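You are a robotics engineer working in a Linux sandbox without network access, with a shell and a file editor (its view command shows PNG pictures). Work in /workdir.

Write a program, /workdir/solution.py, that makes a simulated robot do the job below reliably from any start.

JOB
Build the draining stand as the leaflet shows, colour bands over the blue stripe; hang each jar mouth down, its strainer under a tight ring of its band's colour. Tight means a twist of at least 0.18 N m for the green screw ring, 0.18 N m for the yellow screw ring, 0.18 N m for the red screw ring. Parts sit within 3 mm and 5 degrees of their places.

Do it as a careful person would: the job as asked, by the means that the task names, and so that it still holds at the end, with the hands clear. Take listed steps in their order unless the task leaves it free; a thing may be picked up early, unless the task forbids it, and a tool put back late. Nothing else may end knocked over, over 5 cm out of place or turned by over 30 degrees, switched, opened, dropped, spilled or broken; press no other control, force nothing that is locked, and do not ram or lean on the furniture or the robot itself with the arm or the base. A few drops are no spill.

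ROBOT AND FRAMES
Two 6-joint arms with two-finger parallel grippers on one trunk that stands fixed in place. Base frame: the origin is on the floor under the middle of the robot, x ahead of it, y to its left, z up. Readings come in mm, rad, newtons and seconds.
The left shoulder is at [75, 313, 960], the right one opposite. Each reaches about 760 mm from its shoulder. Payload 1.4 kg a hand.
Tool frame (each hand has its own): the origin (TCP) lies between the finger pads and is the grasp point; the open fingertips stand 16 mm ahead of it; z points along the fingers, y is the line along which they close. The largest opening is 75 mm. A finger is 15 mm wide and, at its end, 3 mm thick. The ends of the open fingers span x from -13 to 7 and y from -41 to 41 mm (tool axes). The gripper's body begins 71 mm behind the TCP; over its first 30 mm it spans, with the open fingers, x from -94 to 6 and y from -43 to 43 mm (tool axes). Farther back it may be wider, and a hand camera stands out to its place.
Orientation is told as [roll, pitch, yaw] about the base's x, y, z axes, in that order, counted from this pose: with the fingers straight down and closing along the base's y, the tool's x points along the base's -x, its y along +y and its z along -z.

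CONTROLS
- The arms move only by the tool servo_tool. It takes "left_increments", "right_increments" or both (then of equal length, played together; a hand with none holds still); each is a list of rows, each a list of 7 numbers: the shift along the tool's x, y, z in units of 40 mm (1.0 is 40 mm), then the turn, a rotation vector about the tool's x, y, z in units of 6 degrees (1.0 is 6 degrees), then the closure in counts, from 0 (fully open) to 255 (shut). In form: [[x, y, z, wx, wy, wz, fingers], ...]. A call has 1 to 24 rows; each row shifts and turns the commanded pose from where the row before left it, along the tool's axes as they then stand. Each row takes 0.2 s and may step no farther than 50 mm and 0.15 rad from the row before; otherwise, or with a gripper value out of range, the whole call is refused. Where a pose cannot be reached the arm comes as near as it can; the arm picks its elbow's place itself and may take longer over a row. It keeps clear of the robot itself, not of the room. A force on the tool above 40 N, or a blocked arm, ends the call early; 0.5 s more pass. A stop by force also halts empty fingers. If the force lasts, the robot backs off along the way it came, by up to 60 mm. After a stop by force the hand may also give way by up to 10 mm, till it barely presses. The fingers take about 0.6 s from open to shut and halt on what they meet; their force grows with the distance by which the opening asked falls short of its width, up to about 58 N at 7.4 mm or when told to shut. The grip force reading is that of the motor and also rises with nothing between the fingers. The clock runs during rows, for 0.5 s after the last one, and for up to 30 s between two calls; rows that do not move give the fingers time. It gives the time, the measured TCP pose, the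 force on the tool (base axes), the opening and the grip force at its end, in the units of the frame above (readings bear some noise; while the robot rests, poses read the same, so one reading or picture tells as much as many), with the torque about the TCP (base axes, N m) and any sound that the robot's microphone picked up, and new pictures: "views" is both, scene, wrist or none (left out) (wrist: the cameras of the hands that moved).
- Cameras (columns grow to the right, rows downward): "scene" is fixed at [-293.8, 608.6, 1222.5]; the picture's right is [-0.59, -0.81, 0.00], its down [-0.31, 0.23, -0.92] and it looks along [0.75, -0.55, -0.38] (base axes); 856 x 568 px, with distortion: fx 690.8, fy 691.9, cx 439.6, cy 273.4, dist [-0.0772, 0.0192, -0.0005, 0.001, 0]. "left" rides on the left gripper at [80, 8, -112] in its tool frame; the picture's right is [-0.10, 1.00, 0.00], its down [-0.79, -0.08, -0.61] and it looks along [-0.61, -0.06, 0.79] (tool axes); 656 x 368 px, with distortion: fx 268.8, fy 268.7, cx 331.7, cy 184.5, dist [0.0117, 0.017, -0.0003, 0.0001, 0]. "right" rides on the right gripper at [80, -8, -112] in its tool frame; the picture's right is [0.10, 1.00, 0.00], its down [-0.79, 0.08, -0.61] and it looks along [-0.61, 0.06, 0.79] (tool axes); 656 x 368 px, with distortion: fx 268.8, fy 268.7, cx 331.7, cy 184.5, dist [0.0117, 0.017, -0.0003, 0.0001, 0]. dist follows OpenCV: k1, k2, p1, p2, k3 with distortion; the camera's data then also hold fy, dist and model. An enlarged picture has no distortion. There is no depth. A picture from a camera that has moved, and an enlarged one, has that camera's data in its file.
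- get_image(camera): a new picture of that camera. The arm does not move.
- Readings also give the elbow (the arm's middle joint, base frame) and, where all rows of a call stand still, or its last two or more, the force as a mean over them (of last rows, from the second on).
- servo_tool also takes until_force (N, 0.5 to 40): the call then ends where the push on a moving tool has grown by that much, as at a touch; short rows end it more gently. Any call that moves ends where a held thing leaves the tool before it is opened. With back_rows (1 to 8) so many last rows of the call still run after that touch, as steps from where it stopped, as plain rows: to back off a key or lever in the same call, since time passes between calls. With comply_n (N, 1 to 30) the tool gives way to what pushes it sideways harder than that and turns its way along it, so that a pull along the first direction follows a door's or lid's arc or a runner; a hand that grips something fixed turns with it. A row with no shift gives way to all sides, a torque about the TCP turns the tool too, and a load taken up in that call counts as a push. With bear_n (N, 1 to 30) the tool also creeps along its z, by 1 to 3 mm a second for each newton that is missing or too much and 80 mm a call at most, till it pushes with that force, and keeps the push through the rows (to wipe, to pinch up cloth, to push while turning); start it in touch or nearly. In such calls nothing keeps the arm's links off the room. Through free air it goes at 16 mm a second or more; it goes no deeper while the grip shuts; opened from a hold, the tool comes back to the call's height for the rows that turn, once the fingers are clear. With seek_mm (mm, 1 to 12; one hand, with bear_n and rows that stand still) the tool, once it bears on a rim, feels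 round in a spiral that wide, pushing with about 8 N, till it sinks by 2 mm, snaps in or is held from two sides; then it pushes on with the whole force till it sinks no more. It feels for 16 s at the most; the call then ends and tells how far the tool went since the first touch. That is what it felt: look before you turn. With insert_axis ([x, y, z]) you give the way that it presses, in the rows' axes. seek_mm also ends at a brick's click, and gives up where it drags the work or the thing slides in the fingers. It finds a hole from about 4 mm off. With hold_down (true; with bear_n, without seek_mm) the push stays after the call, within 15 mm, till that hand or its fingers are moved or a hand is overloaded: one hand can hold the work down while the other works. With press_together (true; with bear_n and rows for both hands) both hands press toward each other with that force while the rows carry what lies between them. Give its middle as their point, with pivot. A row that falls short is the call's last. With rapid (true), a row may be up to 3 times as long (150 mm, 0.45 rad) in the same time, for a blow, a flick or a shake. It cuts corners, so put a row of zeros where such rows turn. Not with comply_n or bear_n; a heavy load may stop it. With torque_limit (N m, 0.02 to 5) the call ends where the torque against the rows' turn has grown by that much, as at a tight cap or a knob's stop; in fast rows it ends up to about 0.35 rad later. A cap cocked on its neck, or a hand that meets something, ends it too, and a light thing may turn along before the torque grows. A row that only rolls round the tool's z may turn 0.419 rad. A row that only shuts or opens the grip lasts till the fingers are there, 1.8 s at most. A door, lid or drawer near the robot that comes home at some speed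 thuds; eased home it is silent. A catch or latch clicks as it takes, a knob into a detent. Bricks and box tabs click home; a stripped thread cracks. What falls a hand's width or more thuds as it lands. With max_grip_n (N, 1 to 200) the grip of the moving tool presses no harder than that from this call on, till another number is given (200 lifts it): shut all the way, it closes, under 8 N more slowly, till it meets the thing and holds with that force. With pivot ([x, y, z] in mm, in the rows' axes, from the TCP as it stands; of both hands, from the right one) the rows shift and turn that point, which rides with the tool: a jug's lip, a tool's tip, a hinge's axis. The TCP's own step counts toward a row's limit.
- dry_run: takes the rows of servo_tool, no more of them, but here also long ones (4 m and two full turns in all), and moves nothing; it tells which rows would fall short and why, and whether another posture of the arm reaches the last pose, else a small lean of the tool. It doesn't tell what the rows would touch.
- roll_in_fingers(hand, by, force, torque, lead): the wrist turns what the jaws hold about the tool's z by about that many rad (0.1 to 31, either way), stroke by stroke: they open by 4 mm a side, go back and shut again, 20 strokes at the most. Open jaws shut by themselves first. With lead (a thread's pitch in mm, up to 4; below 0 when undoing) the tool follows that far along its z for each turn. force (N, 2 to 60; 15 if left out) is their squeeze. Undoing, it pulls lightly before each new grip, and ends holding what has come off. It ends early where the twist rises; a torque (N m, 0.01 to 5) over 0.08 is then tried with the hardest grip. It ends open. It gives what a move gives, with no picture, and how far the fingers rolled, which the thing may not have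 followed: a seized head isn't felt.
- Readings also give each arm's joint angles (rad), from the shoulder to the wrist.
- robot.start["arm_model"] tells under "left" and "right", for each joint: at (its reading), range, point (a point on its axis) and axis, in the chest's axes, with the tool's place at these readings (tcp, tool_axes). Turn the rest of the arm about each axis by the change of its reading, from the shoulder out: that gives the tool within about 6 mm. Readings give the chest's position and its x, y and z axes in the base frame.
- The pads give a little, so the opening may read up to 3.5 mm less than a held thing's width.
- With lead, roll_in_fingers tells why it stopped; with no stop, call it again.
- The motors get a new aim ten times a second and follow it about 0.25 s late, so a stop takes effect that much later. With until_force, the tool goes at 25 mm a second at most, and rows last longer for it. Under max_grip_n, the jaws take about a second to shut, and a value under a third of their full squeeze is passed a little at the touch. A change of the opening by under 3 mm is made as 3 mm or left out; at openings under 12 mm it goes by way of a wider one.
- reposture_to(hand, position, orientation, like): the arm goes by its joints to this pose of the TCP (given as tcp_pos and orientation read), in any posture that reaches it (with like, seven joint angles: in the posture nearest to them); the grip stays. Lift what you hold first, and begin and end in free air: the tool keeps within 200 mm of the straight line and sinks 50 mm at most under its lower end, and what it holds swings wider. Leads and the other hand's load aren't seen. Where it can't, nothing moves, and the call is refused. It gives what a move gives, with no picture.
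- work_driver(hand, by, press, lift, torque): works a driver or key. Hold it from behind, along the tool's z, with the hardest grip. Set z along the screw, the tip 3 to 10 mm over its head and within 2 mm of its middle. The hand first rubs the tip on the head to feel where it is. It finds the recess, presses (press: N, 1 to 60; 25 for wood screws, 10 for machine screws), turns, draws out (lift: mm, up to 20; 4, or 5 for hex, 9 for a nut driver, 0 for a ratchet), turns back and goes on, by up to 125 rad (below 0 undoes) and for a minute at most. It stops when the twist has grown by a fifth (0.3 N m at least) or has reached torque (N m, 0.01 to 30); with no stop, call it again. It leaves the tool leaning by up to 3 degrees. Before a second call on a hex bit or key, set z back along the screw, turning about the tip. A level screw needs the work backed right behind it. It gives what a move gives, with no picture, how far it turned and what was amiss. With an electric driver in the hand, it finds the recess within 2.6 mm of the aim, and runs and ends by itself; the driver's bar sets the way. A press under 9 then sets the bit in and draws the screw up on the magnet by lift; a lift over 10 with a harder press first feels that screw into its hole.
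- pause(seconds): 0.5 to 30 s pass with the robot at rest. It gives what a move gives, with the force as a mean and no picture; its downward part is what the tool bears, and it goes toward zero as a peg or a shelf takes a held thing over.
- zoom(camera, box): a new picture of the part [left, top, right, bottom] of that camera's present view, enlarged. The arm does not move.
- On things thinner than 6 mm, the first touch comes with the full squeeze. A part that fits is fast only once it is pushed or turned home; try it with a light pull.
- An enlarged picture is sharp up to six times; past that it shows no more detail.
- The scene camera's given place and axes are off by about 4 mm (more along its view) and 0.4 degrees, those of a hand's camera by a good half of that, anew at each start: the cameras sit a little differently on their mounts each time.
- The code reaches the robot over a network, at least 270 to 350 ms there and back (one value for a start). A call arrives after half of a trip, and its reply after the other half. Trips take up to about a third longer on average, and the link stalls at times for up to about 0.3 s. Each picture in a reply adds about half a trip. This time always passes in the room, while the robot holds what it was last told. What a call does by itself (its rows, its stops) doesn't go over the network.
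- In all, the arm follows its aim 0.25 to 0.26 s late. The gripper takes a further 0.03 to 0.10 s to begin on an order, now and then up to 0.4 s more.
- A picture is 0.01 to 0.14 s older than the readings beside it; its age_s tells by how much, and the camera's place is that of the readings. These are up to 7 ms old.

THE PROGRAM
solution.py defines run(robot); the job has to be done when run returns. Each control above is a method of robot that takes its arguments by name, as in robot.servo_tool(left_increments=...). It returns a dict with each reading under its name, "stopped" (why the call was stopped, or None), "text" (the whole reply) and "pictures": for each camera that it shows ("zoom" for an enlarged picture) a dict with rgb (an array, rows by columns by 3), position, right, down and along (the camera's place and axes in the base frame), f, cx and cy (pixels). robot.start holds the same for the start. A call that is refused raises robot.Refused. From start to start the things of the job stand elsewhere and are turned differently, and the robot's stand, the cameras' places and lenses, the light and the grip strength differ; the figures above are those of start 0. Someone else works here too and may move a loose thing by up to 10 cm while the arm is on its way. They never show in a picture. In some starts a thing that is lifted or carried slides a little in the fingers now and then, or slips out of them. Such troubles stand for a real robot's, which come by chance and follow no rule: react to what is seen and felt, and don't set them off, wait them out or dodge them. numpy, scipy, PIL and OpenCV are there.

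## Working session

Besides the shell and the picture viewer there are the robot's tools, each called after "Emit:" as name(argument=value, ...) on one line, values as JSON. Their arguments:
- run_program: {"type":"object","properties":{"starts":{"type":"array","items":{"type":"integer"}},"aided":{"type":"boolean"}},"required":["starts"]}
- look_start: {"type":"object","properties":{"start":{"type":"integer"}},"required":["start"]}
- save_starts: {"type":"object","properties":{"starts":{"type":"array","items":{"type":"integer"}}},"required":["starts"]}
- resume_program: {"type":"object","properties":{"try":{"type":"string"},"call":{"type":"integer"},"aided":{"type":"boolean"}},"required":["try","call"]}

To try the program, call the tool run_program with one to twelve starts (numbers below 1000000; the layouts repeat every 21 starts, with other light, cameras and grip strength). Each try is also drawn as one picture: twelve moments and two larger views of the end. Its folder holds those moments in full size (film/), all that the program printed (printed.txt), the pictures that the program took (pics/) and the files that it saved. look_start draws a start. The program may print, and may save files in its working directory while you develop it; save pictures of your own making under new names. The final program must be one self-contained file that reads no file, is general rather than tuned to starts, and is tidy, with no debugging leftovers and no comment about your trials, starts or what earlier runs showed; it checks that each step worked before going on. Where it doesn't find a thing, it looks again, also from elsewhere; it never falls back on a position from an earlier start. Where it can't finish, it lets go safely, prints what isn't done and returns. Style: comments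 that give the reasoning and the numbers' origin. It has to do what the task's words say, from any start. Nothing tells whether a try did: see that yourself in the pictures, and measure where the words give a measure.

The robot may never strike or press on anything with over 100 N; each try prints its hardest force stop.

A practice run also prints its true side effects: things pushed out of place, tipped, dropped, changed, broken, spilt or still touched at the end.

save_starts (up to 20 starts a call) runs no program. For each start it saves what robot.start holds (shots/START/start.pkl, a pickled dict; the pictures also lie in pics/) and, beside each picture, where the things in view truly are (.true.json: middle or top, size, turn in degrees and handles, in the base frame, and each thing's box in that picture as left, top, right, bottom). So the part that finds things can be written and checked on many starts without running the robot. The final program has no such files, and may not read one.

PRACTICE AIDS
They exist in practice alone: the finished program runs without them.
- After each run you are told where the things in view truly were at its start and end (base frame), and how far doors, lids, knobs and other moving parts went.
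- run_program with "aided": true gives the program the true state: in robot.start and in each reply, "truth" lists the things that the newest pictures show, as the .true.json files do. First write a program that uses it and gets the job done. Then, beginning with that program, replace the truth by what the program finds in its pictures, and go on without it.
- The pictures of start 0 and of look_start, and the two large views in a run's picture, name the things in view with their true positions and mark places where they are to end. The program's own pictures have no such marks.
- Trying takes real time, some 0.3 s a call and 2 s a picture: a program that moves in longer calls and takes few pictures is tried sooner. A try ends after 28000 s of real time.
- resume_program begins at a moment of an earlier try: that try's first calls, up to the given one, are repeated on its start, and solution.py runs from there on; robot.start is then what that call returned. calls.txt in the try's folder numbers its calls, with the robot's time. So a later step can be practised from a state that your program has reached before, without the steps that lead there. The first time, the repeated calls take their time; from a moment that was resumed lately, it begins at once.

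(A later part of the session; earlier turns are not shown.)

```bash
cd /workdir/dev; cat src/70_finding.py
```

```text
# ----------------------------------------------------------------------------------------------------------------
# Finding things. All views vote on where a colour lies over the table; the thing's cross-section is slid over
# these votes, and the best guesses are then fitted to the pictures' edges.
# ----------------------------------------------------------------------------------------------------------------

WHOLE_TABLE = ((170, -700), (930, 760))  # what lies beyond, neither arm can reach
LOOKS = {"board": "blue", "leaflet": "white", "cloth": "white", "dish": "white", "bar": "wood", "leg": "wood",
         "jar": "jade", "strainer": "steel"}
LEVEL, LOOSE = spread(20, 0.2, 0.1, 20), spread(20, 12, 25, 25)  # lying flat on a known top, or anyhow
VIEW_DOUBT = spread(0.7, 0.7, 0.3, 0.3)  # what a single view may be off by


def ground(things, points):
    """Height of the table, board or dish floor under the points."""
    height = np.full(np.shape(points)[:-1], TABLE)
    for thing in things:
        if thing.kind in ("board", "dish"):
            inside = (np.abs((points[..., :2] - thing.pose[:2, 3]) @ thing.pose[:2, :2]) < thing.shape.corners.max(0)[:2])
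            height = np.where(inside.all(-1), TABLE + (BOARD if thing.kind == "board" else DISH_FLOOR), height)
    return height


def votes(views, colour, points, screens=()):
    """The share of the views that see the colour at each point; near views count most."""
    yes, seen = 0, 0.05
    for view in views:
        pixels = view.project(points)
        weight = view.within(pixels) * np.minimum(1, 400 / norm(points - view.camera[:3, 3])) ** 2
        yes, seen = yes + weight * view.sample(pixels, colour, screens), seen + weight * view.sample(pixels, "lit")
    return (yes / seen).astype(np.float32)


def table_top(views):
    """The table's outline: the least rectangle round all that shows its colour."""
    xs, ys = np.arange(100, 1150, 8.0), np.arange(-900, 1000, 8.0)
    points = np.stack(np.broadcast_arrays(xs[:, None], ys, TABLE), -1)
    bare = np.maximum(votes(views, "table", points), votes(views, "blue", points + BOARD * UP)) > 0.6
    _, labels, stats, _ = cv2.connectedComponentsWithStats(cv2.morphologyEx(bare.astype(np.uint8), cv2.MORPH_OPEN,
                                                                            np.ones((4, 4))))
    bare &= (labels > 0) & (stats[labels, cv2.CC_STAT_AREA] > 300)
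    corners = cv2.boxPoints(cv2.minAreaRect(points[bare][:, :2].astype(np.float32)))
    return Convex([(x, y, z) for x, y in corners for z in (-1e4, 1e4)])


def guesses(kind, colour, views, table, things, area, count, rests=None):
    """Up to count poses for each way of lying, as (score, pose), best first."""
    shape = SHAPES[kind]
    cell = np.clip(shape.radius / 12, 3, 10)
    border = shape.radius + 4 * cell
    xs, ys = (np.arange(a - border, b + border, cell) for a, b in zip(*area))
    flat = np.stack(np.broadcast_arrays(xs[:, None], ys, 0.0), -1)
    floor = ground([] if kind in ("board", "dish", "leaflet") else things, flat)
    on_table = table.distance(flat) < 0
    steps = cell * np.arange(-int(border / cell), int(border / cell) + 1)
    pale = ("white", "steel")  # pale things pass for one another, so those that are known are left out
    screens = [other for other in things if colour in pale and other.colour == "white" and other.holder is None]
    found = []
    for rest in rests or shape.rests:
        level = flat + (floor + rest.level)[..., None] * UP
        share = votes(views, colour, level, screens) * on_table
        patch = np.stack(np.broadcast_arrays(steps[:, None], steps, rest.level), -1)
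        spins = np.arange(0, rest.period + 1e-6, max(4 * DEG, 1.5 * cell / shape.radius))
        scores = []
        for spin in spins:
            section = local(turn(2, spin) @ rest.pose, patch)
            inside = np.any([body.distance(section) < 0.2 for body in shape.coloured], 0).astype(np.float32)
            rim = cv2.dilate(inside, cv2.getStructuringElement(cv2.MORPH_ELLIPSE, (7, 7))) - inside
            scores.append(cv2.filter2D(share, -1, inside / inside.sum() - 0.7 * rim / rim.sum()))
        score, best_spin = np.max(scores, 0), spins[np.argmax(scores, 0)]
        score[((flat[..., :2] < area[0]) | (flat[..., :2] > area[1])).any(-1) | ~on_table] = 0
        for other in things:
            if other.holder is None:
                score[other.distance(level) < 2] = 0
        for _ in range(count):
            at = np.unravel_index(score.argmax(), score.shape)
            if score[at] > 0.1:
                found.append((score[at], pose(flat[at] + floor[at] * UP) @ turn(2, best_spin[at]) @ rest.pose))
            score[norm(flat - flat[at]) < 0.9 * shape.radius] = 0
    return sorted(found, key=lambda guess: -guess[0])


def refine(thing, views, others, uncertainty, rounds):
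    """Fits one thing to the views, which stay as they are."""
    start, seen = thing.pose, []
    for seen in searches(views, [thing], others, rounds):
        for share in (1 / 2, 1 / 3):
            H = np.diag(uncertainty ** -2.0)
            pull = -H @ difference(start, thing.pose)
            for sighting in seen:
                (H6, pull6), axes = sighting.equations(share, VIEW_DOUBT), sighting.axes()
                H, pull = H + axes.T @ H6 @ axes, pull + axes.T @ pull6
            thing.pose = nudged(thing.pose, np.linalg.solve(H, pull))
    return seen


def sweep(thing, views, others, uncertainty):
    """Tries thousands of poses round the thing's, and keeps the one whose edges, all together, lie on the sharpest
    steps. Edge by edge, a fit would slip onto a neighbouring one, as on the dish's narrow rim."""
    seen = [sighting.steps(uncertainty) for sighting in sightings(views, [thing], others)]
    if seen:
        sharpness, rows = (np.vstack(part) for part in zip(*seen))
        last, best, random = sharpness.shape[1] - 1, np.zeros(6), np.random.default_rng(0)
        for share in (1, 0.6, 0.35, 0.2, 0.1):
            changes = best + share * uncertainty * random.normal(size=(1000, 6))
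            places = np.clip((changes @ rows.T + last / 2).round().astype(int), 0, last)
            score = cv2.GaussianBlur(sharpness, (9, 1), 1.5 * share)[np.arange(len(rows)), places].mean(1)
            best = changes[(score - 0.004 * norm(changes / uncertainty) ** 2).argmax()]
        thing.pose = nudged(thing.pose, best)


class Fix:
    """Where one view by itself puts a thing. It takes a sighting's place in the joint estimate."""

    def __init__(self, sighting, others, uncertainty):
        self.view, self.thing, self.axes = sighting.view, sighting.thing, sighting.axes
        trial, others = self.thing.copy(), [other for other in others if other is not self.thing]
        sweep(trial, [self.view], others, uncertainty)
        self.seen = refine(trial, [self.view], others, uncertainty, [(1, False), (0.6, False)])
        self.sureness = sum((seen.equations(1 / 3, MODEL_DOUBT)[0] for seen in self.seen), np.zeros((6, 6)))
        self.pose = inverse(self.view.camera) @ trial.seen_from(self.view)

    def equations(self, *_):
        """A fix that is more than five times its own error from what all else says counts less and less."""
        miss = difference(self.thing.seen_from(self.view), self.view.camera @ self.pose)
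        H = self.sureness / (1 + miss @ self.sureness @ miss / 25)
        return H, H @ miss


def agreement(seen):
    """How well the pictures bear a pose out, from 0 to 1: half by the colour along its outline, half by its edges."""
    contrast = np.concatenate([np.zeros(3)] + [s.contrast() for s in seen])
    hits = np.concatenate([np.zeros(3)] + [s.misses() < s.reach / 2.5 for s in seen])
    return (contrast.mean() + hits.mean()) / 2


def best_views(thing, views, others, count):
    """The views that show the most of the thing from the nearest."""
    seen = sightings(views, [thing], others)
    worth = [len(s.edges) * np.median(norm(s.locate()[3])) for s in seen]
    return [seen[i].view for i in np.argsort(worth)[::-1][:count]]


def laid_flat(thing, things):
    """The thing's pose set exactly on the top under it, if it lies nearly so; else None."""
    floor = ground([other for other in things if other is not thing], thing.pose[:3, 3])
    for rest in thing.shape.rests:
        up = thing.pose[:3, :3] @ rest.pose[2, :3]
        if thing.shape.round and rest.period:
            up = unit(UP - thing.pose[:3, 2] * thing.pose[2, 2])
        rise = floor + rest.pose[2, 3] - thing.pose[2, 3]
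        if angle_between(up, UP) < 5 * DEG and abs(rise) < 2.5:
            return nudged(thing.pose, np.r_[0, 0, rise, cross(up, UP)])
    return None


def fit_guess(kind, colour, T, views, things):
    """The ways to fit a guess to the views, as (agreement, thing)."""
    shape = SHAPES[kind]
    reach = max(10, shape.radius / 5)
    rounds = [(reach, True), (reach, True), (reach / 2, True), (reach / 3, True), (3, False), (1.5, False)]
    usual = abs(T[2, 2] - 1) < 1e-6
    near = best_views(Thing(kind, T, colour), views, things, 6)
    # A cross-section hardly tells a lying part's two ends apart, nor a board's length from its width.
    spins = (0, 90) if kind == "board" else (0, 180) if abs(T[2, 2]) < 0.5 else (0,)
    fits = []
    for spin in spins:
        thing = Thing(kind, nudged(T, np.r_[0, 0, 0, 0, 0, spin * DEG]), colour)
        merit = agreement(refine(thing, near, things, LEVEL, rounds))
        # The usual way of lying wins a close call, and lying flat wins over leaning on something.
        fits.append((merit + 0.05 * usual, thing))
        if shape.round and merit > 0.12:
            thing = Thing(kind, thing.pose, colour)
            merit = agreement(refine(thing, near, things, LOOSE, rounds[:2] + rounds))
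            fits.append((merit + 0.05 * usual - 0.06, thing))
    return fits


def find(kind, colour, views, table, things, area=WHOLE_TABLE, count=1, rests=None):
    """Up to count things of a kind that are not among the known ones, as (agreement, thing), best first."""
    options = guesses(kind, colour, views, table, things, area, count + 1, rests)
    if kind == "cloth":  # it has no edges to fit
        return [(1.0, Thing(kind, T, colour)) for _, T in options[:1]]
    fits = [fit for score, T in options if score > 0.4 * options[:count][-1][0]
            for fit in fit_guess(kind, colour, T, views, things)]
    found = []
    for merit, thing in sorted(fits, key=lambda fit: -fit[0]):
        if all(other.distance(thing.pose[:3, 3]) > 8 and norm(other.pose[:3, 3] - thing.pose[:3, 3]) > 25
               for _, other in found):
            found.append((merit, thing))
    return found[:count]


def uncertainty_of(thing, things):
    """Sets a thing exactly on the top under it if it lies nearly so, and tells how sure its pose then is."""
    flat = laid_flat(thing, things)
    if flat is None:
        return spread(5, 3, 6, 6)
    thing.pose = flat
    return spread(5, 0.15, 0.05, 5)


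PARTS = [("board", None, 2), ("dish", None, 1), ("bar", None, 1), *[("ring", colour, 1) for colour in BANDS],
         ("leg", None, 2), ("leaflet", None, 1), ("cloth", None, 1), ("jar", None, 3), ("strainer", None, 3)]
# The agreement that a true find passes and a chance one doesn't: from nearby, and from as far as the survey looks.
FOUND, SURE = 0.38, 0.5


def first_estimate(arms, views):
    """Calibrates both arms and finds all the parts, from views that are still some degrees off."""
    table, rough = table_top(views), Estimate(arms)
    for kind, colour, _ in PARTS:
        if kind in ("dish", "bar", "board", "ring"):
            colour = colour or LOOKS[kind]
            options = guesses(kind, colour, views, table, [], WHOLE_TABLE, 1, SHAPES[kind].rests[:1])
            if options:
                rough.add(Thing(kind, options[0][1], colour), spread(25, 6 if kind in ("bar", "ring") else 0.1, 0.1, 10))
    rough.adjust(views, searches(views, rough.things, rough.things, [(r, True) for r in (60, 45, 34, 25, 18, 13, 10, 7, 5, 4)]))
    for _ in range(2):
        table, estimate = table_top(views), Estimate(arms)
        add_missing(estimate, views, table, PARTS[:7])
        rounds = [(10, True), (7, True), (5, True), (4, False), (2.5, False), (1.5, False)]
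        estimate.adjust(views, searches(views, estimate.things, estimate.things, rounds))
    add_missing(estimate, views, table, PARTS)
    estimate.adjust(views, searches(views, estimate.things, estimate.things, [(3, False), (2, False), (1.5, False)]))
    return estimate, table


def add_missing(estimate, views, table, parts):
    for kind, colour, count in parts:
        colour = colour or LOOKS[kind]
        missing = count - sum(thing.colour == colour for thing in estimate.all(kind))
        rests = SHAPES[kind].rests[:None if SHAPES[kind].round else 1]  # legs and bar come in their holders
        for merit, thing in find(kind, colour, views, table, estimate.things, WHOLE_TABLE, missing, rests) if missing else ():
            thing.merit = merit
            if merit > (SURE if thing.shape.round else FOUND):
                estimate.add(thing, uncertainty_of(thing, estimate.things))


def face_stripe(dish, views):
    """Turns the dish's frame so that its stripe, a dark patch 60 mm long on one outer wall, lies toward -y."""
    evidence = 0
    for side, view in itertools.product((-1, 1), views):
        wall = carry(dish.pose, np.array([(x, side * 54.0, 7) for x in (-20, 0, 20, -60, -45, 45, 60)]))
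        pixels, toward = view.project(wall), unit(view.camera[:3, 3] - wall[1])
        if side * dish.pose[:3, 1] @ toward > 0.3 and view.within(pixels).all() and not view.hands_hide(wall).any():
            brightness = tints(view.sample(pixels[None]))[0, :, 0]
            evidence -= side * np.clip(np.median(brightness[3:]) - np.median(brightness[:3]) - 0.3, -0.2, 0.6)
    if evidence < 0:
        dish.pose = dish.pose @ turn(2, np.pi)


def read_bands(bar, views):
    """Turns the bar's frame so that its bands lie toward -y, and tells the place of each colour's hole along it."""
    patch = np.c_[tuple(grid((-7, 0, 7), (-35.5, -33), (BAR_HALF,)))]
    points = np.stack([patch + x * X for x in HOLES])
    readings = []
    for T in (bar.pose, bar.pose @ turn(2, np.pi)):
        shares = {colour: votes(views, colour, carry(T, points)).mean(-1) for colour in BANDS}
        for order in itertools.permutations(BANDS):
            readings.append((sum(shares[colour][i] for i, colour in enumerate(order)), T, order))
    _, bar.pose, order = max(readings, key=lambda reading: reading[0])
    return dict(zip(order, HOLES))
```

```bash
cd /workdir/dev; cat src/80_planning.py src/85_motion.py
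```

```text
# ----------------------------------------------------------------------------------------------------------------
# Planning: ways to hold a part, postures that reach it and paths that keep clear of everything.
# ----------------------------------------------------------------------------------------------------------------

TRUNK, UNKNOWN = Thing("trunk", np.eye(4)), Thing("unknown", pose(TABLE * UP))
RISE = 65.0  # the hand comes down from this high, which brings the finger tips over a standing jar
FAR = 45.0  # gaps wider than this aren't worked out
ROOM = 28.0  # kept on the way: the arm cuts corners by up to 15 mm and hangs up to 10 mm low
PARKED = {"left": np.array([55, -25, 125, 65, 0, 0]) * DEG, "right": np.array([-55, -25, 125, 65, 0, 0]) * DEG}


class Grips:
    """Ways to hold a part: the tool's pose in the part's frame, the width between the pads, the opening on the way
    in, and a cost for those that hold it less well or are awkward."""

    def __init__(self, kind, poses, widths, openings, costs):
        self.kind, self.poses, self.widths, self.openings, self.costs = kind, poses, widths, openings, costs

    def __getitem__(self, which):
        return Grips(self.kind, self.poses[which], self.widths[which], self.openings[which], self.costs[which])

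    def __len__(self):
        return len(self.costs)

    def cost(self):
        return self.costs.min(initial=np.inf)

    def best(self):
        return self[self.costs.argmin()]


def pinches(kind, *places):
    """Each place is (point, the axis along which the fingers close, width, how far toward the tips the point lies,
    the fingers' room a side on the way in, cost). The hand may come from any side about the closing axis."""
    rows = []
    for point, axis, width, depth, room, cost in places:
        for flip, tilt in itertools.product((0,) if SHAPES[kind].round else (0, np.pi), np.arange(0, 360, 6) * DEG):
            closing = turn(2, flip + np.pi / 2 * (axis == 0))
            # The narrow end of a finger is centred on x = 2.
            T = pose(point, DOWN) @ closing @ turn(1, tilt) @ pose((-2, 0, -depth))
            rows.append((T, width, min(width + 2 * room, WIDEST), cost))
    grips = Grips(kind, *map(np.array, zip(*rows)))
    centres, radii = hand_balls(grips.poses, grips.openings)
    return grips[(SHAPES[kind].distance(centres) - radii).min(-1) > 2.5]


BODY_PINCHES = [((0, 0, z), 1, 2 * JAR_RADIUS, 2, 9.5, 0) for z in (15, -8, -30)]
GRIPS = {
    "leg": pinches("leg", ((0, 0, 16), 0, 10, 4, 10, 0), ((0, 0, -22), 0, 10, 6, 10, 0.3),
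                   ((0, 0, 12), 1, 50, 13.5, 8, 0.8), ((0, 0, 12), 1, 50, 15.5, 8, 1.2)),
    # The bar is too wide for the hand, so it is taken by a web between two holes, or by the rail beside one.
    "bar": pinches("bar", *[((x, 0, 0), 0, 27, depth, 13, cost) for x in (-37, 37) for depth, cost in ((9, 0), (15, 1))],
                   *[((0, y, 0), 1, 13.5, depth, 13, cost) for y in (-30.5, 30.5) for depth, cost in ((9, 0.3), (15, 1))]),
    "ring": pinches("ring", ((0, 0, 0), 1, 46, 12, 8, 0), ((0, 0, 2), 1, 46, 12, 8, 0.2)),
    # Only the very tips hold a strainer's flange, so that they stay above the jar's rim until the plug is in.
    "strainer": pinches("strainer", ((0, 0, 5.5), 1, 38, 13, 8, 0), ((0, 0, -2), 1, 32, 12, 9, 1)),
    "jar": pinches("jar", *BODY_PINCHES, ((0, 0, 44), 1, 2 * NECK_RADIUS, 10, 8, 0.4)),
    "capped jar": pinches("capped jar", *BODY_PINCHES, ((0, 0, RING_HOME), 1, 46, 12, 8, 0.3)),
}


def grip_in_use(arm):
    """The grip that the arm has now, as a set of one."""
    opening = min(arm.held_width + 12, WIDEST)
    return Grips(arm.held.kind, inverse(arm.held.pose)[None], *np.array([[arm.held_width], [opening], [0]]))


def twins(kind, T, step=10):
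    """The poses in which a part looks just as it does at T."""
    spins = np.arange(0, 360, step if SHAPES[kind].round else 180 if kind == "leg" else 360)
    return T @ turn(2, spins * DEG)


def ball_gaps(a, b):
    """The least gap between two sets of balls."""
    (centres_a, radii_a), (centres_b, radii_b) = a, b
    squares = ((centres_a ** 2).sum(-1)[..., :, None] + (centres_b ** 2).sum(-1)[..., None, :]
               - 2 * centres_a @ np.swapaxes(centres_b, -1, -2))
    return (np.sqrt(np.abs(squares)) - radii_a[:, None] - radii_b).min((-1, -2))


def gaps(arm, angles, widths, things, loaded=False):
    """For each posture, the gaps to the table, to the arm's own upper part, to the trunk and to each thing."""
    centres, radii = arm.balls(angles, widths, loaded)
    upper, hand = len(LINK_BALLS[0]), sum(map(len, LINK_BALLS))
    radii = radii + 3 * (radii > 12)  # the bulky parts are known less well than the fingers
    found = [(centres[..., 2] - radii).min(-1) - TABLE,
             ball_gaps((centres[:, :upper], radii[:upper]), (centres[:, hand::3], radii[hand::3]))]
    centres, radii = centres[:, upper - 1:], np.broadcast_to(radii[upper - 1:], centres[:, upper - 1:, 0].shape)
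    for thing in [TRUNK] + [thing for thing in things if thing.holder is not arm]:
        points = local(thing.place(), centres)
        corners = thing.shape.corners
        near = np.maximum(points - corners.max(0), corners.min(0) - points).max(-1) < radii + FAR
        gap = np.full(near.shape, FAR)
        gap[near] = thing.shape.distance(points[near]) - radii[near]
        found.append(gap.min(-1))
    return np.minimum(np.stack(found, -1), FAR)


def usable(arm, grips, T, things, rise=RISE):
    """Those of the grips with which the arm can come straight down to a part at T from rise mm above, and go back up.
    Each is turned to its handiest twin, and what is awkward about it is added to its cost."""
    spins, things = twins(grips.kind, np.eye(4)), things + [Thing(grips.kind, T)]
    tools = T @ spins[:, None] @ grips.poses
    at = np.nonzero(tools[..., 2, 2] < 0.35)
    centres, radii = hand_balls(tools[at], grips.openings[at[1]])
    keep = ((centres[..., 2] - radii).min(-1) > TABLE) & (leeway(arm.angles_for(tools[at])) > 0)
    at = at[0][keep], at[1][keep]
    cost = 0.4 * (1 + tools[at][:, 2, 2])
    for height in (0, rise, rise / 2, rise / 5):
        angles = arm.angles_for(shifted(tools[at], height * UP))
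        room = leeway(angles)
        gap = np.vstack([gaps(arm, np.nan_to_num(angles[i:i + 200]), grips.openings[at[1][i:i + 200]], things)
                         for i in range(0, max(len(angles), 1), 200)])
        cost += 0.3 * ramp(room, 15 * DEG, 0) + 0.5 * np.exp(-np.maximum(gap, 0) / 4).sum(-1)
        keep = (room > 0) & (gap.min(-1) > (8 if height == rise else 0.8))
        at, cost = (at[0][keep], at[1][keep]), cost[keep]
    costs = np.full(tools.shape[:2], np.inf)
    costs[at] = cost
    poses, costs = spins[costs.argmin(0)] @ grips.poses, grips.costs + costs.min(0)
    return Grips(grips.kind, poses, grips.widths, grips.openings, costs)[np.isfinite(costs)]


def free_spots(table, things, taker, giver, room_needed):
    """Places on the table or a board where one arm can put a part down for the other, best first. At 340 mm from its
    foot an arm stands upright over a part with the most room in all its joints."""
    spots = np.c_[tuple(grid(np.arange(200, 620, 15), np.arange(-600, 601, 15), (0,)))]
    spots[:, 2] = ground(things, spots)
    room = 70 - table.distance(spots)
    for thing in [TRUNK] + things:
        if thing.holder is None:
            corners = carry(thing.pose, thing.shape.corners)
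            away = Convex([(x, y, z) for x, y, _ in corners for z in (-1e4, 1e4)]).distance(spots)
            # The hand's bulk begins 45 mm up, so low things may be nearer than tall ones, or the dish that gets tall.
            low = corners[:, 2].max() < TABLE + 45 and thing.kind != "dish"
            room = np.minimum(room, np.abs(away) + 70 if thing.kind == "board" else away + 55 * low)
    out = {arm: norm((spots - FOOT[arm.hand])[:, :2]) for arm in (taker, giver)}
    worth = np.minimum(room, room_needed + 35) / 60 - np.abs(out[taker] - 340) / 120 - np.maximum(out[giver] - 400, 0) / 150
    worth[room < room_needed] = -np.inf
    found = []
    while np.isfinite(worth.max()) and len(found) < 8:
        found.append(spots[worth.argmax()])
        worth[norm(spots - found[-1]) < 50] = -np.inf
    return found


def plan_handover(giver, taker, grips, things, random, roll=0.0):
    """The giver's posture and the taker's grip for passing a part on in the air, or None. The taker comes in along
    its fingers; the giver can still roll by so much, and leaves along its own."""
    part = giver.held
    spins = twins(part.kind, np.eye(4), 15)
    which = np.tile(np.arange(len(grips)), len(spins))
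    poses = (spins[:, None] @ grips.poses).reshape(-1, 4, 4)
    rolls = turn(2, np.linspace(0, roll, 1 + int(roll / 0.7)))
    centres, radii = hand_balls(inverse(part.pose) @ rolls, grip_in_use(giver).openings[0])
    givers_hand = centres.reshape(-1, 3), np.tile(radii, len(rolls))
    room = np.full(len(poses), FAR)
    for back, i in itertools.product((0, 15, 40), range(0, len(poses), 50)):
        some = slice(i, i + 50)
        centres, radii = hand_balls(poses[some] @ pose(-back * UP), grips.openings[which[some]])
        room[some] = np.minimum(room[some], ball_gaps((centres, radii), givers_hand))
        room[some][(part.shape.distance(centres) - radii).min(-1) < 2] = 0
    free = np.flatnonzero(room > 5)
    if not len(free):
        return None
    tools = pose(random.uniform((280, -130, 900), (520, 130, 1100), (12000, 3)), Rotation.random(12000, random).as_matrix())
    moves = np.vstack([rolls, pose(-RISE * UP) @ rolls[[0, -1]]])
    ease = leeway(giver.angles_for(tools[:, None] @ moves)).min(-1)
    pick, grip = random.choice(np.flatnonzero(ease > 0), 20000), random.choice(free, 20000)
    takes = tools[pick] @ part.pose @ poses[grip]
    ease = np.min([ease[pick]] + [leeway(taker.angles_for(takes @ T)) for T in (np.eye(4), pose(-RISE * UP))], 0)
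    cost = (grips.costs[which[grip]] + 2 * ramp(ease, 20 * DEG, 0) + 2 * ramp(room[grip], 40, 0)
            + (tools[pick, 2, 3] - TABLE) / 500)
    for i in np.argsort(np.where(ease > 0, cost, np.inf))[:min(200, (ease > 0).sum())]:
        gives = giver.angles_for(tools[pick[i]] @ moves)
        comes = taker.angles_for(takes[i] @ np.array([np.eye(4), pose(-RISE * UP)]))
        if min(gaps(giver, gives, WIDEST, things, True).min(), gaps(taker, comes, WIDEST, [t for t in things if t is not part]).min()) > ROOM:
            centres, radii = taker.balls(comes[0], WIDEST)
            if ball_gaps(giver.balls(gives, WIDEST), (centres[radii > 30], radii[radii > 30])).min() > 40:
                chosen = grips[which[grip[i]]]
                chosen.poses = poses[grip[i]]
                return gives[0], chosen
    return None


def path_length(angles):
    """How far the hand travels over each step; a turn counts as the way of a point 300 mm from it."""
    tools = links(angles)[3]
    steps = difference(tools[:-1], tools[1:])
    return np.maximum(norm(steps[:, :3]), 300 * norm(steps[:, 3:]))


def plan_path(arm, goal, things, other, random):
    """Corners of a path in joint space from the arm's posture to the goal; None if there is none. Of all the straight
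    pieces between some handy postures, only those on the shortest way so far are checked."""
    others_balls = other.balls(other.angles, other.width)

    def slack(angles):
        apart = ball_gaps(arm.balls(angles, arm.width, True), others_balls)
        return np.minimum(gaps(arm, angles, arm.width, things, True).min(-1), apart)

    ends = np.array([arm.angles, goal])
    end_slack, end_tools = slack(ends), links(ends)[3]

    def clear(angles):
        away = norm(links(angles)[3][:, None, :3, 3] - end_tools[:, :3, 3])
        return slack(angles) > np.minimum(ROOM, (end_slack - 2 + 0.25 * away).min(-1))

    lifted = [solve_angles(shifted(end_tools, height * UP)) for height in (40, 90)]
    leaning = [ends + np.array([0, -2, 1, 0, 0, 0]) * k * DEG for k in (4, 9, 16)]
    mixed = ends[0] + random.uniform(-0.2, 1.2, (60, 6)) * (goal - ends[0]) + random.normal(0, 0.25, (60, 6))
    nodes = np.vstack([*lifted, *leaning, mixed - np.array([0, 0.3, 0, 0, 0, 0]), PARKED[arm.hand]])
    nodes = nodes[leeway(nodes) > 0]
    nodes = np.vstack([ends, nodes[clear(nodes)]])
    lengths = norm((nodes[:, None] - nodes) * [3, 3, 2.5, 1.5, 1.2, 0.8]) + 0.15
    checked = set()
    while len(checked) < 400:
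        before = dijkstra(lengths, indices=1, return_predecessors=True)[1]
        if before[0] < 0:
            break
        way = [0]
        while way[-1] != 1:
            way.append(before[way[-1]])
        for a, b in zip(way, way[1:]):
            if (a, b) not in checked:
                checked.add((a, b))
                if not clear(np.linspace(nodes[a], nodes[b], 3 + int(lengths[a, b] * 12))).all():
                    lengths[a, b] = lengths[b, a] = np.inf
                    break
        else:
            return nodes[way]
    return None


def vantage(arm, marks, things, busy, random, distances=(170, 450), across=None):
    """A posture from which the arm's camera sees the marks well, or None. It keeps clear of the other arm in each of
    its busy postures, and looks across the given line of sight if it can."""
    count, middle = 12000, marks.mean(0)
    heading, dip = random.uniform(0, 2 * np.pi, count), random.uniform(15, 80, count) * DEG
    distance = random.uniform(*distances, count)
    # The marks should show 15 degrees above the picture's middle, where the fingers are out of the way.
    cameras = (pose(middle) @ turn(2, heading) @ turn(1, np.pi / 2 + dip) @ pose(-distance[:, None] * UP)
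               @ turn(2, random.uniform(0, 2 * np.pi, count)) @ turn(0, -15 * DEG))
    angles = arm.angles_for(cameras @ inverse(arm.lens))
    worth = -distance / 150 - np.abs(dip - 45 * DEG) - 0.1 * norm(angles - arm.angles)
    if across is not None:
        worth += 1.5 * norm(cross(unit(middle - cameras[:, :3, 3]), across))
    reachable, free = np.flatnonzero(leeway(angles) > 3 * DEG), []
    for some in np.array_split(reachable[np.argsort(-worth[reachable])], 1 + len(reachable) // 200):
        if len(some) and len(free) < 40:
            room = gaps(arm, angles[some], WIDEST, things + [UNKNOWN], True).min(-1)
            for balls in busy:
                room = np.minimum(room, ball_gaps(arm.balls(angles[some], WIDEST, True), balls) - 15)
            free += some[room > ROOM][:40].tolist()
    for i in free:
        eye = cameras[i, :3, 3]
        hidden = [thing.shape.hides(local(thing.place(), eye), local(thing.place(), marks), 3) for thing in things]
        worth[i] -= 4 * np.any(hidden + [behind(balls, eye, marks) for balls in busy], 0).mean()
    return angles[max(free, key=lambda i: worth[i])] if free else None


# ----------------------------------------------------------------------------------------------------------------
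# Moving. The joints are soft, about 0.4 N for each mm that the aim leads the tool, and they stick. So the aim is
# kept track of, each move is corrected by the readings, and a push is simply an aim that lies beyond the touch.
# ----------------------------------------------------------------------------------------------------------------

TRAILING = 22.0  # mm; in free air a hand comes to rest within 15 mm of its aim, even with a load


class Mishap(Exception):
    """Something didn't go as planned; the step is begun again from what can then be seen."""


class Body:
    """Both arms with their cameras."""

    def __init__(self, robot):
        self.robot, self.reply = robot, robot.start
        self.arms = {hand: Arm(hand, robot.start) for hand in HANDS}

    def other(self, arm):
        return self.arms[HANDS[1 - HANDS.index(arm.hand)]]

    def note(self, reply):
        self.reply = reply
        for hand, arm in self.arms.items():
            arm.angles, arm.width = read_angles(reply, hand), reply[hand + "_grip_width"]
            arm.force = np.array(reply.get(hand + "_mean force", reply[hand + "_ft_force"]))
            arm.torque = np.array(reply[hand + "_torque"])

    def play(self, aims, **options):
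        """Leads each arm through its list of aims, a row for each. Returns why it was stopped, if it was."""
        rows = {}
        for arm, path in aims.items():
            tools = links(np.vstack([arm.aim, path]))[3]
            if np.isnan(tools).any():
                raise Mishap("the way leads out of the arm's reach")
            steps = inverse(tools[:-1]) @ tools[1:]
            rows[arm] = np.c_[steps[:, :3, 3] / 40, rotation_vector(steps[:, :3, :3]) / (6 * DEG),
                              np.full(len(steps), arm.closure)]
        for part in np.array_split(np.arange(len(path)), -(-len(path) // 24)):
            self.note(self.robot.servo_tool(**{arm.hand + "_increments": rows[arm][part].tolist() for arm in rows}, **options))
            stopped = self.reply["stopped"]
            for arm in aims:
                arm.aim = arm.angles.copy() if stopped else np.array(aims[arm][part[-1]])
            if stopped:
                return stopped
        return None

    def move(self, aims):
        """Plays rows that nothing should stop."""
        stopped = self.play(aims)
        if stopped:
            raise Mishap(stopped)

    def follow(self, ways):
        """Takes each arm along the corners of its way, at up to 200 mm a second and gently at both ends."""
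        dense, lengths = {}, {}
        for arm, corners in ways.items():
            corners = np.vstack([arm.aim, corners])
            dense[arm] = np.vstack([corners[:1]] + [np.linspace(a, b, 25)[1:] for a, b in zip(corners, corners[1:])])
            lengths[arm] = np.r_[0, np.cumsum(path_length(dense[arm]) + 1e-6)]
            arm.wobble = np.zeros(6)
        longest = max(length[-1] for length in lengths.values())
        marks = [0.0]
        while marks[-1] < longest:
            marks.append(marks[-1] + min(40, 10 + 0.7 * marks[-1], 4 + 0.45 * (longest - marks[-1])))
        shares = np.minimum(np.array(marks[1:]) / longest, 1)
        self.move({arm: np.c_[tuple(np.interp(shares * lengths[arm][-1], lengths[arm], a) for a in dense[arm].T)]
                   for arm in ways})
        for arm in ways:
            self.check_free(arm)

    def check_free(self, arm):
        """The arms are too soft to be stopped by force in time. A hand that trails its aim by far has met something."""
        if path_length(np.array([arm.aim, arm.angles]))[0] > TRAILING:
            raise Mishap(f"the {arm.hand} hand has met something")

    def line_to(self, arm, change, step):
        """Aims that shift the tool along a straight line, and turn it if the change has six numbers."""
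        change = np.r_[change, np.zeros(6 - len(change))]
        count = int(max(norm(change[:3]), 150 * norm(change[3:])) / step) + 1
        angles = arm.angles_for(nudged(arm.tool(), np.linspace(0, 1, count + 1)[:, None] * change))
        return arm.aim + angles[1:] - angles[0]

    def nudge(self, arm, change, step=12.0):
        self.move({arm: self.line_to(arm, change, step)})

    def glide(self, arm, T, within=1.0, point=(0, 0, 0), height=0.6):
        """Goes straight to a pose through free air, and corrects till this point of the tool reads within so many mm
        of its place; an error in height counts by the given share."""
        for attempt in range(6):
            now = arm.tool()
            change = difference(now, T)
            miss = (T - now)[:3] @ np.r_[point, 1]
            if max(norm(miss * [1, 1, height]), 80 * norm(change[3:])) < within:
                break
            aims = self.line_to(arm, change * (np.array([1, 1, height, 0.5, 0.5, 0.5]) if attempt else 1), 12)
            # A joint only moves once its aim leads by its sticking. Making up half of that keeps it from hunting.
            way = np.tanh((aims[-1] - arm.aim) / (0.08 * DEG))
            aims += 0.5 * np.abs(way) * (STICKING * way - (arm.aim - arm.angles))
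            self.move({arm: np.vstack([aims, aims[-1]])})
            self.check_free(arm)

    def relax(self, arm):
        """Takes the aim back to where the tool is, so that it no longer pushes."""
        lead = path_length(np.array([arm.aim, arm.angles]))[0]
        self.move({arm: np.linspace(arm.aim, arm.angles, 2 + int(lead / 10))[1:]})

    def fingers(self, arm, width):
        """Opens to a width, or shuts with all the force at 0."""
        closure = float(np.clip(round(255 * (1 - width / WIDEST)), 0, 255))
        if closure != arm.closure:
            arm.closure = closure
            self.move({arm: [arm.aim]})

    def stances(self):
        return {hand: Stance(arm) for hand, arm in self.arms.items()}

    def look(self, arms, around=None):
        """New views from the arms' cameras, enlarged round the given points if there are any."""
        self.note(self.robot.pause(seconds=0.5))  # an arm creeps on for a moment after a move
        stances, views = self.stances(), []
        for arm in arms:
            if around is None:
                picture = self.robot.get_image(camera=arm.hand)["pictures"][arm.hand]
            else:
                whole = View(arm.first_picture, arm.hand, stances)
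                pixels = np.clip(whole.project(around), 0, whole.size)
                half = np.minimum(np.maximum(np.ptp(pixels, axis=0) / 2 + 10, whole.size / 12), whole.size / 2)
                middle = np.clip((pixels.min(0) + pixels.max(0)) / 2, half, whole.size - half)
                box = np.r_[middle - half, middle + half].round().astype(int).tolist()
                picture = self.robot.zoom(camera=arm.hand, box=box)["pictures"]["zoom"]
            views.append(View(picture, arm.hand, stances))
        return views
```

```bash
cd /workdir/dev; cat src/90_handling.py
```

```text
# ----------------------------------------------------------------------------------------------------------------
# Handling things: looking, picking up, setting down and handing over.
# ----------------------------------------------------------------------------------------------------------------

# Postures, in degrees, from which both cameras see the table from many sides while every joint takes very different
# angles, as the calibration needs. On the way between them the hands stay 130 mm above the table.
SURVEY = {
    "left": [(45, 10, 95, 70, 25, 75), (15, 10, 95, 65, -10, -20), (20, -15, 135, 30, 40, 65), (-40, -5, 130, 60, -50, 90),
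             (-10, -10, 125, 50, -15, -45), (-25, 0, 115, 40, -5, -5), (-15, 30, 75, 75, 0, -60), (-15, 30, 60, 75, 25, 100)],
    "right": [(50, 5, 120, 10, 5, 35), (50, 30, 60, 75, 20, 20), (45, 25, 85, 70, 30, 85), (35, 20, 90, 65, -10, -105),
              (55, 0, 125, 55, 50, -75), (-15, 20, 105, 65, -40, 75), (-20, 10, 95, 70, -35, -45), (-20, 5, 110, 55, -15, -50)],
}
IN_HAND = np.r_[1.5, 0.4, 1.0, np.array([0.7, 2.0, 1.0]) * DEG]  # how sure a gripped part's pose is, in the tool's axes
SLID = IN_HAND * [3, 2, 4, 1, 3, 1]  # how far it may have slid between the pads
AWKWARD = 2.5  # a grip's cost from which a detour is worth thinking of
MARGINS = np.array([(12, 12, -10), (-12, -12, -10), (12, -12, 30), (-12, 12, 30)])  # of an enlarged picture round a fit
TRIES = 1.3 * np.array([0 * X, 0 * X, X, -X, Y, -Y])  # where a part that doesn't go in is tried next
FITTED = spread(1.5, 1.5, 1.5, 1.5)  # how sure the pose of a part is that has been let go in its seat
NUDGED = spread(1.0, 0.05, 0.02, 0.5)  # how much a thing may have been pushed since it was last seen


class Lost(Mishap):
    def __init__(self, thing):
        super().__init__(f"the {thing.kind} isn't where it was")
        self.thing = thing


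class Missing(Mishap):
    """A part that can't be found anywhere; trying again wouldn't help."""


class Goal:
    """Where a part is to go. place() tells its pose there, from where the hosts are now thought to be. It comes
    straight down from rise mm above; its last depth mm are a close fit, and mouth() tells points on that fit's rim."""

    def __init__(self, place, hosts=(), mouth=None, depth=0.0, rise=RISE):
        self.place, self.hosts, self.mouth, self.depth, self.rise = place, list(hosts), mouth, depth, rise


def displacement(thing, T):
    """How far T is from the thing's pose: in mm, with a turn counted at the thing's rim."""
    change = difference(thing.pose, T)
    turned = angle_between(thing.pose[:3, 2], T[:3, 2]) if thing.shape.round else norm(change[3:])
    return max(norm(change[:3]), turned * thing.shape.radius)


class Handler(Body):
    def __init__(self, robot):
        super().__init__(robot)
        self.random = np.random.default_rng(0)
        self.estimate = self.table = None
        self.holes = {}  # for each band's colour, the place of its hole along the bar

    @property
    def things(self):
        return self.estimate.things

    def besides(self, *left_out):
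        return [thing for thing in self.things if thing not in left_out]

    def survey(self):
        """Looks the table over with both hands' cameras, and returns the views."""
        shots = [(self.robot.start["pictures"], self.stances())]
        for postures in zip(*SURVEY.values()):
            self.follow({arm: [np.array(posture) * DEG] for arm, posture in zip(self.arms.values(), postures)})
            self.play({arm: [arm.aim] for arm in self.arms.values()}, views="wrist")
            shots.append((self.reply["pictures"], self.stances()))
        for hand, arm in self.arms.items():
            arm.white = white_of([pictures[hand] for pictures, _ in shots])
        return [View(pictures[hand], hand, stances) for pictures, stances in shots for hand in HANDS]

    def travel(self, arm, angles, alone=True):
        """Goes to a posture by a free path. If the arm is to work there alone, the other one gets out of the way."""
        other = self.other(arm)
        if alone and not other.held and np.abs(other.angles - PARKED[other.hand]).max() > 3 * DEG:
            self.travel(other, PARKED[other.hand], False)
        # An empty hand keeps high where it can. A part is carried no higher than need be, as it may slip out.
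        for unknown in ([UNKNOWN], [], [])[bool(arm.held):]:
            corners = plan_path(arm, angles, self.things + unknown, other, self.random)
            if corners is not None:
                return self.follow({arm: corners[1:]})
        raise Mishap(f"the {arm.hand} arm finds no free path")

    def relocate(self, thing, T, holder, uncertainty):
        """Notes that a thing, with all that is fitted to it, is now at T; with a holder, T is in its tool's frame."""
        change = T @ inverse(thing.place())
        for part in self.things:
            if part.base is thing:
                part.pose, part.holder = change @ part.place(), holder
                self.estimate.add(part, FITTED)
        thing.pose, thing.holder = T, holder
        self.estimate.add(thing, uncertainty)

    def recognise(self, thing, views):
        """Makes sure that the views show the thing about where it is thought to be, and follows it if it isn't quite
        there. Returns how far off it was."""
        others, fits = self.besides(thing), []
        on_top = not thing.holder and laid_flat(thing, self.things) is not None
        wide = SLID if thing.holder else spread(4, 0.7, 0.1, 1.5) if on_top else spread(3, 3, 3, 3)
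        for share in (0.3, 0.6, 1):
            trial = thing.copy()
            sweep(trial, views, others, share * wide)
            fits.append((agreement(refine(trial, views, others, wide / 2, [(1.5, False)] * 2)) + 0.1 - 0.03 * share, trial))
        if not thing.holder and max(merit for merit, _ in fits) < 0.7:
            fits += fit_guess(thing.kind, thing.colour, thing.pose, views, others)
        merit, trial = max(fits, key=lambda fit: fit[0])
        self.trace("recognise", thing, trial, merit, views)
        if merit < FOUND and not thing.holder:
            raise Lost(thing)
        off = displacement(thing, trial.pose)
        if off > 1.2:
            uncertainty = IN_HAND if thing.holder else uncertainty_of(trial, others)
            self.relocate(thing, trial.pose, thing.holder, uncertainty)
        return off

    def measure(self, arms, things, around):
        """Fits the things, and the arms' wobble, to pictures that are enlarged round the given points."""
        views = self.look(arms, around)
        for thing in things:
            self.estimate.loosen(thing, IN_HAND / 3 if thing.holder else NUDGED)
        seen = [Fix(sighting, self.things, spread(1.5, 1.5, 1, 1)) for sighting in sightings(views, things, self.things)]
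        self.estimate.adjust(views, [seen] * 3)
        for hand, stance in views[0].stances.items():
            self.arms[hand].wobble = stance.wobble
        self.trace("measure", things, seen, views)

    def watch(self, arm, marks, tools):
        """Brings the other arm's camera to where it sees the marks while this arm goes through these tool poses.
        Returns the arms whose cameras are then of use."""
        other = self.other(arm)
        busy = [arm.balls(arm.angles_for(T), arm.width) for T in tools]
        sight = unit(marks.mean(0) - (tools[-1] @ arm.lens)[:3, 3])
        angles = None if other.held else vantage(other, marks, self.things, busy, self.random, across=sight)
        if angles is None:
            return [arm]
        self.fingers(other, WIDEST)
        self.travel(other, angles, False)
        return [arm, other]

    def sink(self, arm, T, guided):
        """Lowers the tool to T and on till it is stopped: till three steps of 4 mm, some 4 N, bring it no farther.
        Over the last guided mm the fit steers the part, and the arm doesn't. Returns how far above T it stopped."""
        heights = []
        while True:
            change = difference(arm.tool(), T)
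            heights.append(-change[2])
            if heights[-1] < -2.5 or len(heights) > 3 and heights[-4] - heights[-1] < 2:
                return heights[-1]
            change *= 0.6 * (heights[-1] > guided)
            change[2] = -4
            self.nudge(arm, change, 4.1)

    def trace(self, *what):
        pass

    def close_on(self, arm, thing, width):
        """Shuts the fingers and makes sure that they hold something of the right width."""
        self.fingers(arm, 0)
        arm.held_width = width
        if not arm.holding():
            raise Lost(thing)
        arm.held, thing.base = thing, None
        self.relocate(thing, inverse(arm.tool()) @ thing.place(), arm, IN_HAND)

    def pick(self, arm, thing, grips):
        """Picks a thing up by the best of the grips."""
        grips = usable(arm, grips, thing.pose, self.besides(thing))
        if not len(grips):
            raise Mishap(f"the {arm.hand} hand can't get at the {thing.kind}")
        grip = grips.best()
        aimed = thing.pose @ grip.poses
        self.trace("pick", arm.hand, thing.kind, grip.widths, grip.costs, np.degrees(np.arccos(-aimed[2, 2])))
        self.fingers(arm, grip.openings)
        self.travel(arm, arm.angles_for(shifted(aimed, RISE * UP)))
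        corners = carry(thing.pose, thing.shape.corners)
        eyes = [arm] if laid_flat(thing, self.things) is not None else self.watch(arm, corners, [arm.tool(), aimed])
        if self.recognise(thing, self.look(eyes)) > 12:
            raise Mishap(f"the {thing.kind} has moved")
        self.measure(eyes, [thing], carry(thing.pose, thing.shape.corners))
        tool = nearest(twins(thing.kind, thing.pose, 2) @ grip.poses, aimed)
        self.glide(arm, shifted(tool, 0.7 * RISE * UP), 3)
        self.glide(arm, shifted(tool, 5 * UP), 1.5)
        self.glide(arm, tool, 0.8, (0, 0, 12))
        self.close_on(arm, thing, grip.widths)
        self.nudge(arm, RISE * UP, 8)
        self.check_hold(arm, self.look([arm]))

    def check_hold(self, arm, views):
        """Makes sure that the hand still holds its thing, and sees how that now sits in it."""
        if not arm.holding():
            raise Lost(arm.held)
        self.recognise(arm.held, views)

    def let_go(self, arm, T, uncertainty):
        """Opens the fingers by 5 mm a side, once the arm no longer pushes, and goes straight up."""
        self.relax(arm)
        self.relocate(arm.held, T, None, uncertainty)
        arm.held = None
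        self.fingers(arm, arm.held_width + 10)
        self.nudge(arm, 12 * UP, 6)
        self.nudge(arm, (RISE - 12) * UP)

    def hand_over(self, giver, grips, roll=0.0):
        """Has the other hand take hold of the giver's thing by one of the grips. The giver still holds it, too."""
        thing, taker = giver.held, self.other(giver)
        plan = plan_handover(giver, taker, grips, self.things, self.random, roll)
        if plan is None:
            raise Mishap(f"there is no way to pass the {thing.kind} on")
        posture, grip = plan
        self.trace("handover", posture / DEG, grip.costs, grip.poses[:3, 2], grip.poses[:3, 3])
        self.travel(giver, posture)
        aimed = thing.place() @ grip.poses
        self.fingers(taker, grip.openings)
        self.travel(taker, taker.angles_for(aimed @ pose(-RISE * UP)), False)
        self.check_hold(giver, self.look([giver, taker]))
        for back, within in ((35, 2), (0, 0.8)):
            self.measure([giver, taker], [thing], carry(thing.place(), thing.shape.corners))
            tool = nearest(twins(thing.kind, thing.place(), 2) @ grip.poses, aimed)
            self.glide(taker, tool @ pose(-back * UP), within)
        self.close_on(taker, thing, grip.widths)

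    def withdraw(self, giver):
        """Lets go of a thing that the other hand has taken over."""
        for arm in self.arms.values():
            self.relax(arm)
        giver.held = None
        self.fingers(giver, giver.held_width + 14)
        self.nudge(giver, -RISE * giver.tool()[:3, 2], 8)

    def staging(self, thing, takes, wanted):
        """The best way to put a thing down so that it can then be taken by a wanted grip: (cost, arm, grips, pose)."""
        others, best = self.besides(thing), (np.inf, None, None, None)
        pairs = [(giver, taker, free_spots(self.table, others, taker, giver, 65 + min(thing.shape.radius, 150) * 0.7))
                 for giver in takes for taker in wanted if len(takes[giver]) and len(wanted[taker])]
        for rank in range(4):
            for (giver, taker, spots), rest in itertools.product(pairs, thing.shape.rests):
                if rank < len(spots) and rest.risk < best[0]:
                    for spin in np.arange(0, rest.period + 1e-6, 45 * DEG)[:8]:
                        T = pose(spots[rank]) @ turn(2, spin) @ rest.pose
                        grips = usable(giver, takes[giver], T, others)
                        cost = rest.risk + grips.cost()
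                        if cost < best[0]:
                            option = (cost + usable(taker, wanted[taker], T, others).cost(), giver, grips, T)
                            best = min(best, option, key=lambda way: way[0])
            if best[0] < AWKWARD:
                break
        return best

    def draw_in(self, thing):
        """Drags a thing nearer that no grip reaches. On its side the hand can lie flatter, and so reach 45 mm farther;
        the shut fingers' tips press on the thing's top with 4 N, and hold better there than it does on the table."""
        arm = min(self.arms.values(), key=lambda arm: norm(thing.pose[:3, 3] - FOOT[arm.hand]))
        outward = (thing.pose[:3, 3] - FOOT[arm.hand]) * [1, 1, 0]
        pull = -unit(outward) * np.clip(norm(outward) - 650, 30, 90)
        side, tilt = grid((-90, 90), np.arange(40, 66, 2))
        axes = turn(2, np.arctan2(outward[1], outward[0])) @ turn(1, np.pi - tilt * DEG) @ turn(2, side * DEG)

        def tools():
            return pose([*thing.pose[:2, 3], carry(thing.pose, thing.shape.corners)[:, 2].max()]) @ axes @ pose((-2, 0, -16))

        ease = np.inf
        for offset in (0 * UP, pull, RISE * UP, pull + RISE * UP):
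            angles = arm.angles_for(shifted(tools(), offset))
            room = gaps(arm, np.nan_to_num(angles), 0, self.besides(thing)).min(-1)
            ease = np.minimum(ease, np.minimum(leeway(angles) / DEG, room - 2))
        best = ease.argmax()
        if ease[best] < 0 or norm(outward) < 600:
            raise Mishap(f"the {thing.kind} is out of reach")
        self.fingers(arm, 2)
        self.travel(arm, arm.angles_for(shifted(tools()[best], RISE * UP)))
        if self.recognise(thing, self.look([arm])) > 12:
            raise Mishap(f"the {thing.kind} has moved")
        self.glide(arm, shifted(tools()[best], 15 * UP), 2)
        self.glide(arm, shifted(tools()[best], 2 * UP), 2)
        aims = self.line_to(arm, pull - 2 * UP, 5)
        aims = np.vstack([arm.aim, arm.aim, aims])
        self.move({arm: aims + lead_for(aims, -4 * UP)})
        self.relax(arm)
        self.nudge(arm, RISE * UP)
        self.relocate(thing, shifted(thing.pose, pull), None, LEVEL)
        self.recognise(thing, self.look([arm]))

    def stow(self, arm):
        """Frees a hand by putting what it holds down on the bare table."""
        thing = arm.held
        T = self.staging(thing, {arm: grip_in_use(arm)}, {arm: GRIPS[thing.kind]})[3]
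        if T is None:
            self.hand_over(arm, GRIPS[thing.kind])
            self.withdraw(arm)
            raise Mishap(f"the {thing.kind} can't be put down from that grip")
        self.put(thing, Goal(lambda: T))

    def fetch(self, thing, goal):
        """Gets a part into a hand by a grip that suits its goal: at once if that can be done well, else by putting it
        down elsewhere first, else by passing it to the other hand. Returns the tool's pose at the goal."""
        others, arms, wanted = self.besides(thing), self.arms.values(), {}
        for arm in arms:
            if arm.held not in (None, thing):
                self.stow(arm)
        for _ in range(6):
            if thing.holder:
                takes = {thing.holder: grip_in_use(thing.holder)}
                grips = usable(thing.holder, takes[thing.holder], goal.place(), others, goal.rise)
                if len(grips):
                    return goal.place() @ grips.best().poses
            wanted = wanted or {arm: usable(arm, GRIPS[thing.kind], goal.place(), others, goal.rise) for arm in arms}
            cost = np.inf
            if not thing.holder:
                cost, arm = min(((usable(arm, wanted[arm], thing.pose, others).cost(), arm) for arm in arms),
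                                key=lambda way: way[0])
                if cost < AWKWARD:
                    self.pick(arm, thing, wanted[arm])
                    continue
                takes = {arm: usable(arm, GRIPS[thing.kind], thing.pose, others) for arm in arms}
            detour, giver, grips, T = self.staging(thing, takes, wanted)
            self.trace("ways", cost, detour)
            if cost < detour + 0.5:
                self.pick(arm, thing, wanted[arm])
            elif giver:
                if not thing.holder:
                    self.pick(giver, thing, grips)
                self.put(thing, Goal(lambda: T))
            else:
                giver = min(takes, key=lambda arm: takes[arm].cost())
                if not len(takes[giver]):
                    self.draw_in(thing)
                    continue
                if not thing.holder:
                    self.pick(giver, thing, takes[giver])
                self.hand_over(giver, wanted[self.other(giver)])
                self.withdraw(giver)
        raise Mishap(f"there is no way to take the {thing.kind} to its place")

    def put(self, thing, goal):
        """Takes a part to its goal and lets go of it there."""
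        aimed = self.fetch(thing, goal)
        arm = thing.holder

        def tool():
            return nearest(twins(thing.kind, goal.place(), 2) @ inverse(thing.pose), aimed)

        self.travel(arm, arm.angles_for(shifted(aimed, goal.rise * UP)))
        eyes = self.watch(arm, goal.mouth(), [arm.tool(), aimed]) if goal.hosts else [arm]
        views = self.look(eyes)
        self.check_hold(arm, views)
        for host in goal.hosts:
            if self.recognise(host, views) > 12:
                raise Mishap(f"the {host.kind} has moved")
        for offset in TRIES:
            for height, within in ((goal.depth + 14, 1.5), (goal.depth + 4, 0.8)):
                marks = goal.mouth() if goal.hosts else carry(thing.place(), thing.shape.corners)
                self.measure(eyes, [thing] + goal.hosts, np.vstack([marks + d for d in MARGINS]))
                self.trace("off", (difference(arm.tool(), tool()) * [1, 1, 1, 57, 57, 57]).round(1))
                self.glide(arm, shifted(tool(), height * UP + offset), within, thing.pose[:3, 3], 0.3)
            short = self.sink(arm, shifted(tool(), offset), goal.depth - 3)
            self.trace("short", short)
            if short < max(goal.depth / 2, 3):
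                break
            self.relax(arm)
            self.nudge(arm, 10 * UP)
        else:
            raise Mishap(f"the {thing.kind} doesn't go in")
        self.let_go(arm, goal.place(), FITTED if goal.hosts else spread(3, 0.15, 0.05, 3))
        thing.base = (goal.hosts[0].base or goal.hosts[0]) if goal.hosts else None
        self.recognise(thing, self.look(eyes))
        self.measure(eyes, [thing], carry(thing.pose, thing.shape.corners))
        self.trace("placed", (difference(thing.pose, goal.place()) * [1, 1, 1, 57, 57, 57]).round(1))


def nearest(poses, T):
    change = difference(T, poses)
    return poses[(norm(change[:, :3]) + 100 * norm(change[:, 3:])).argmin()]
```

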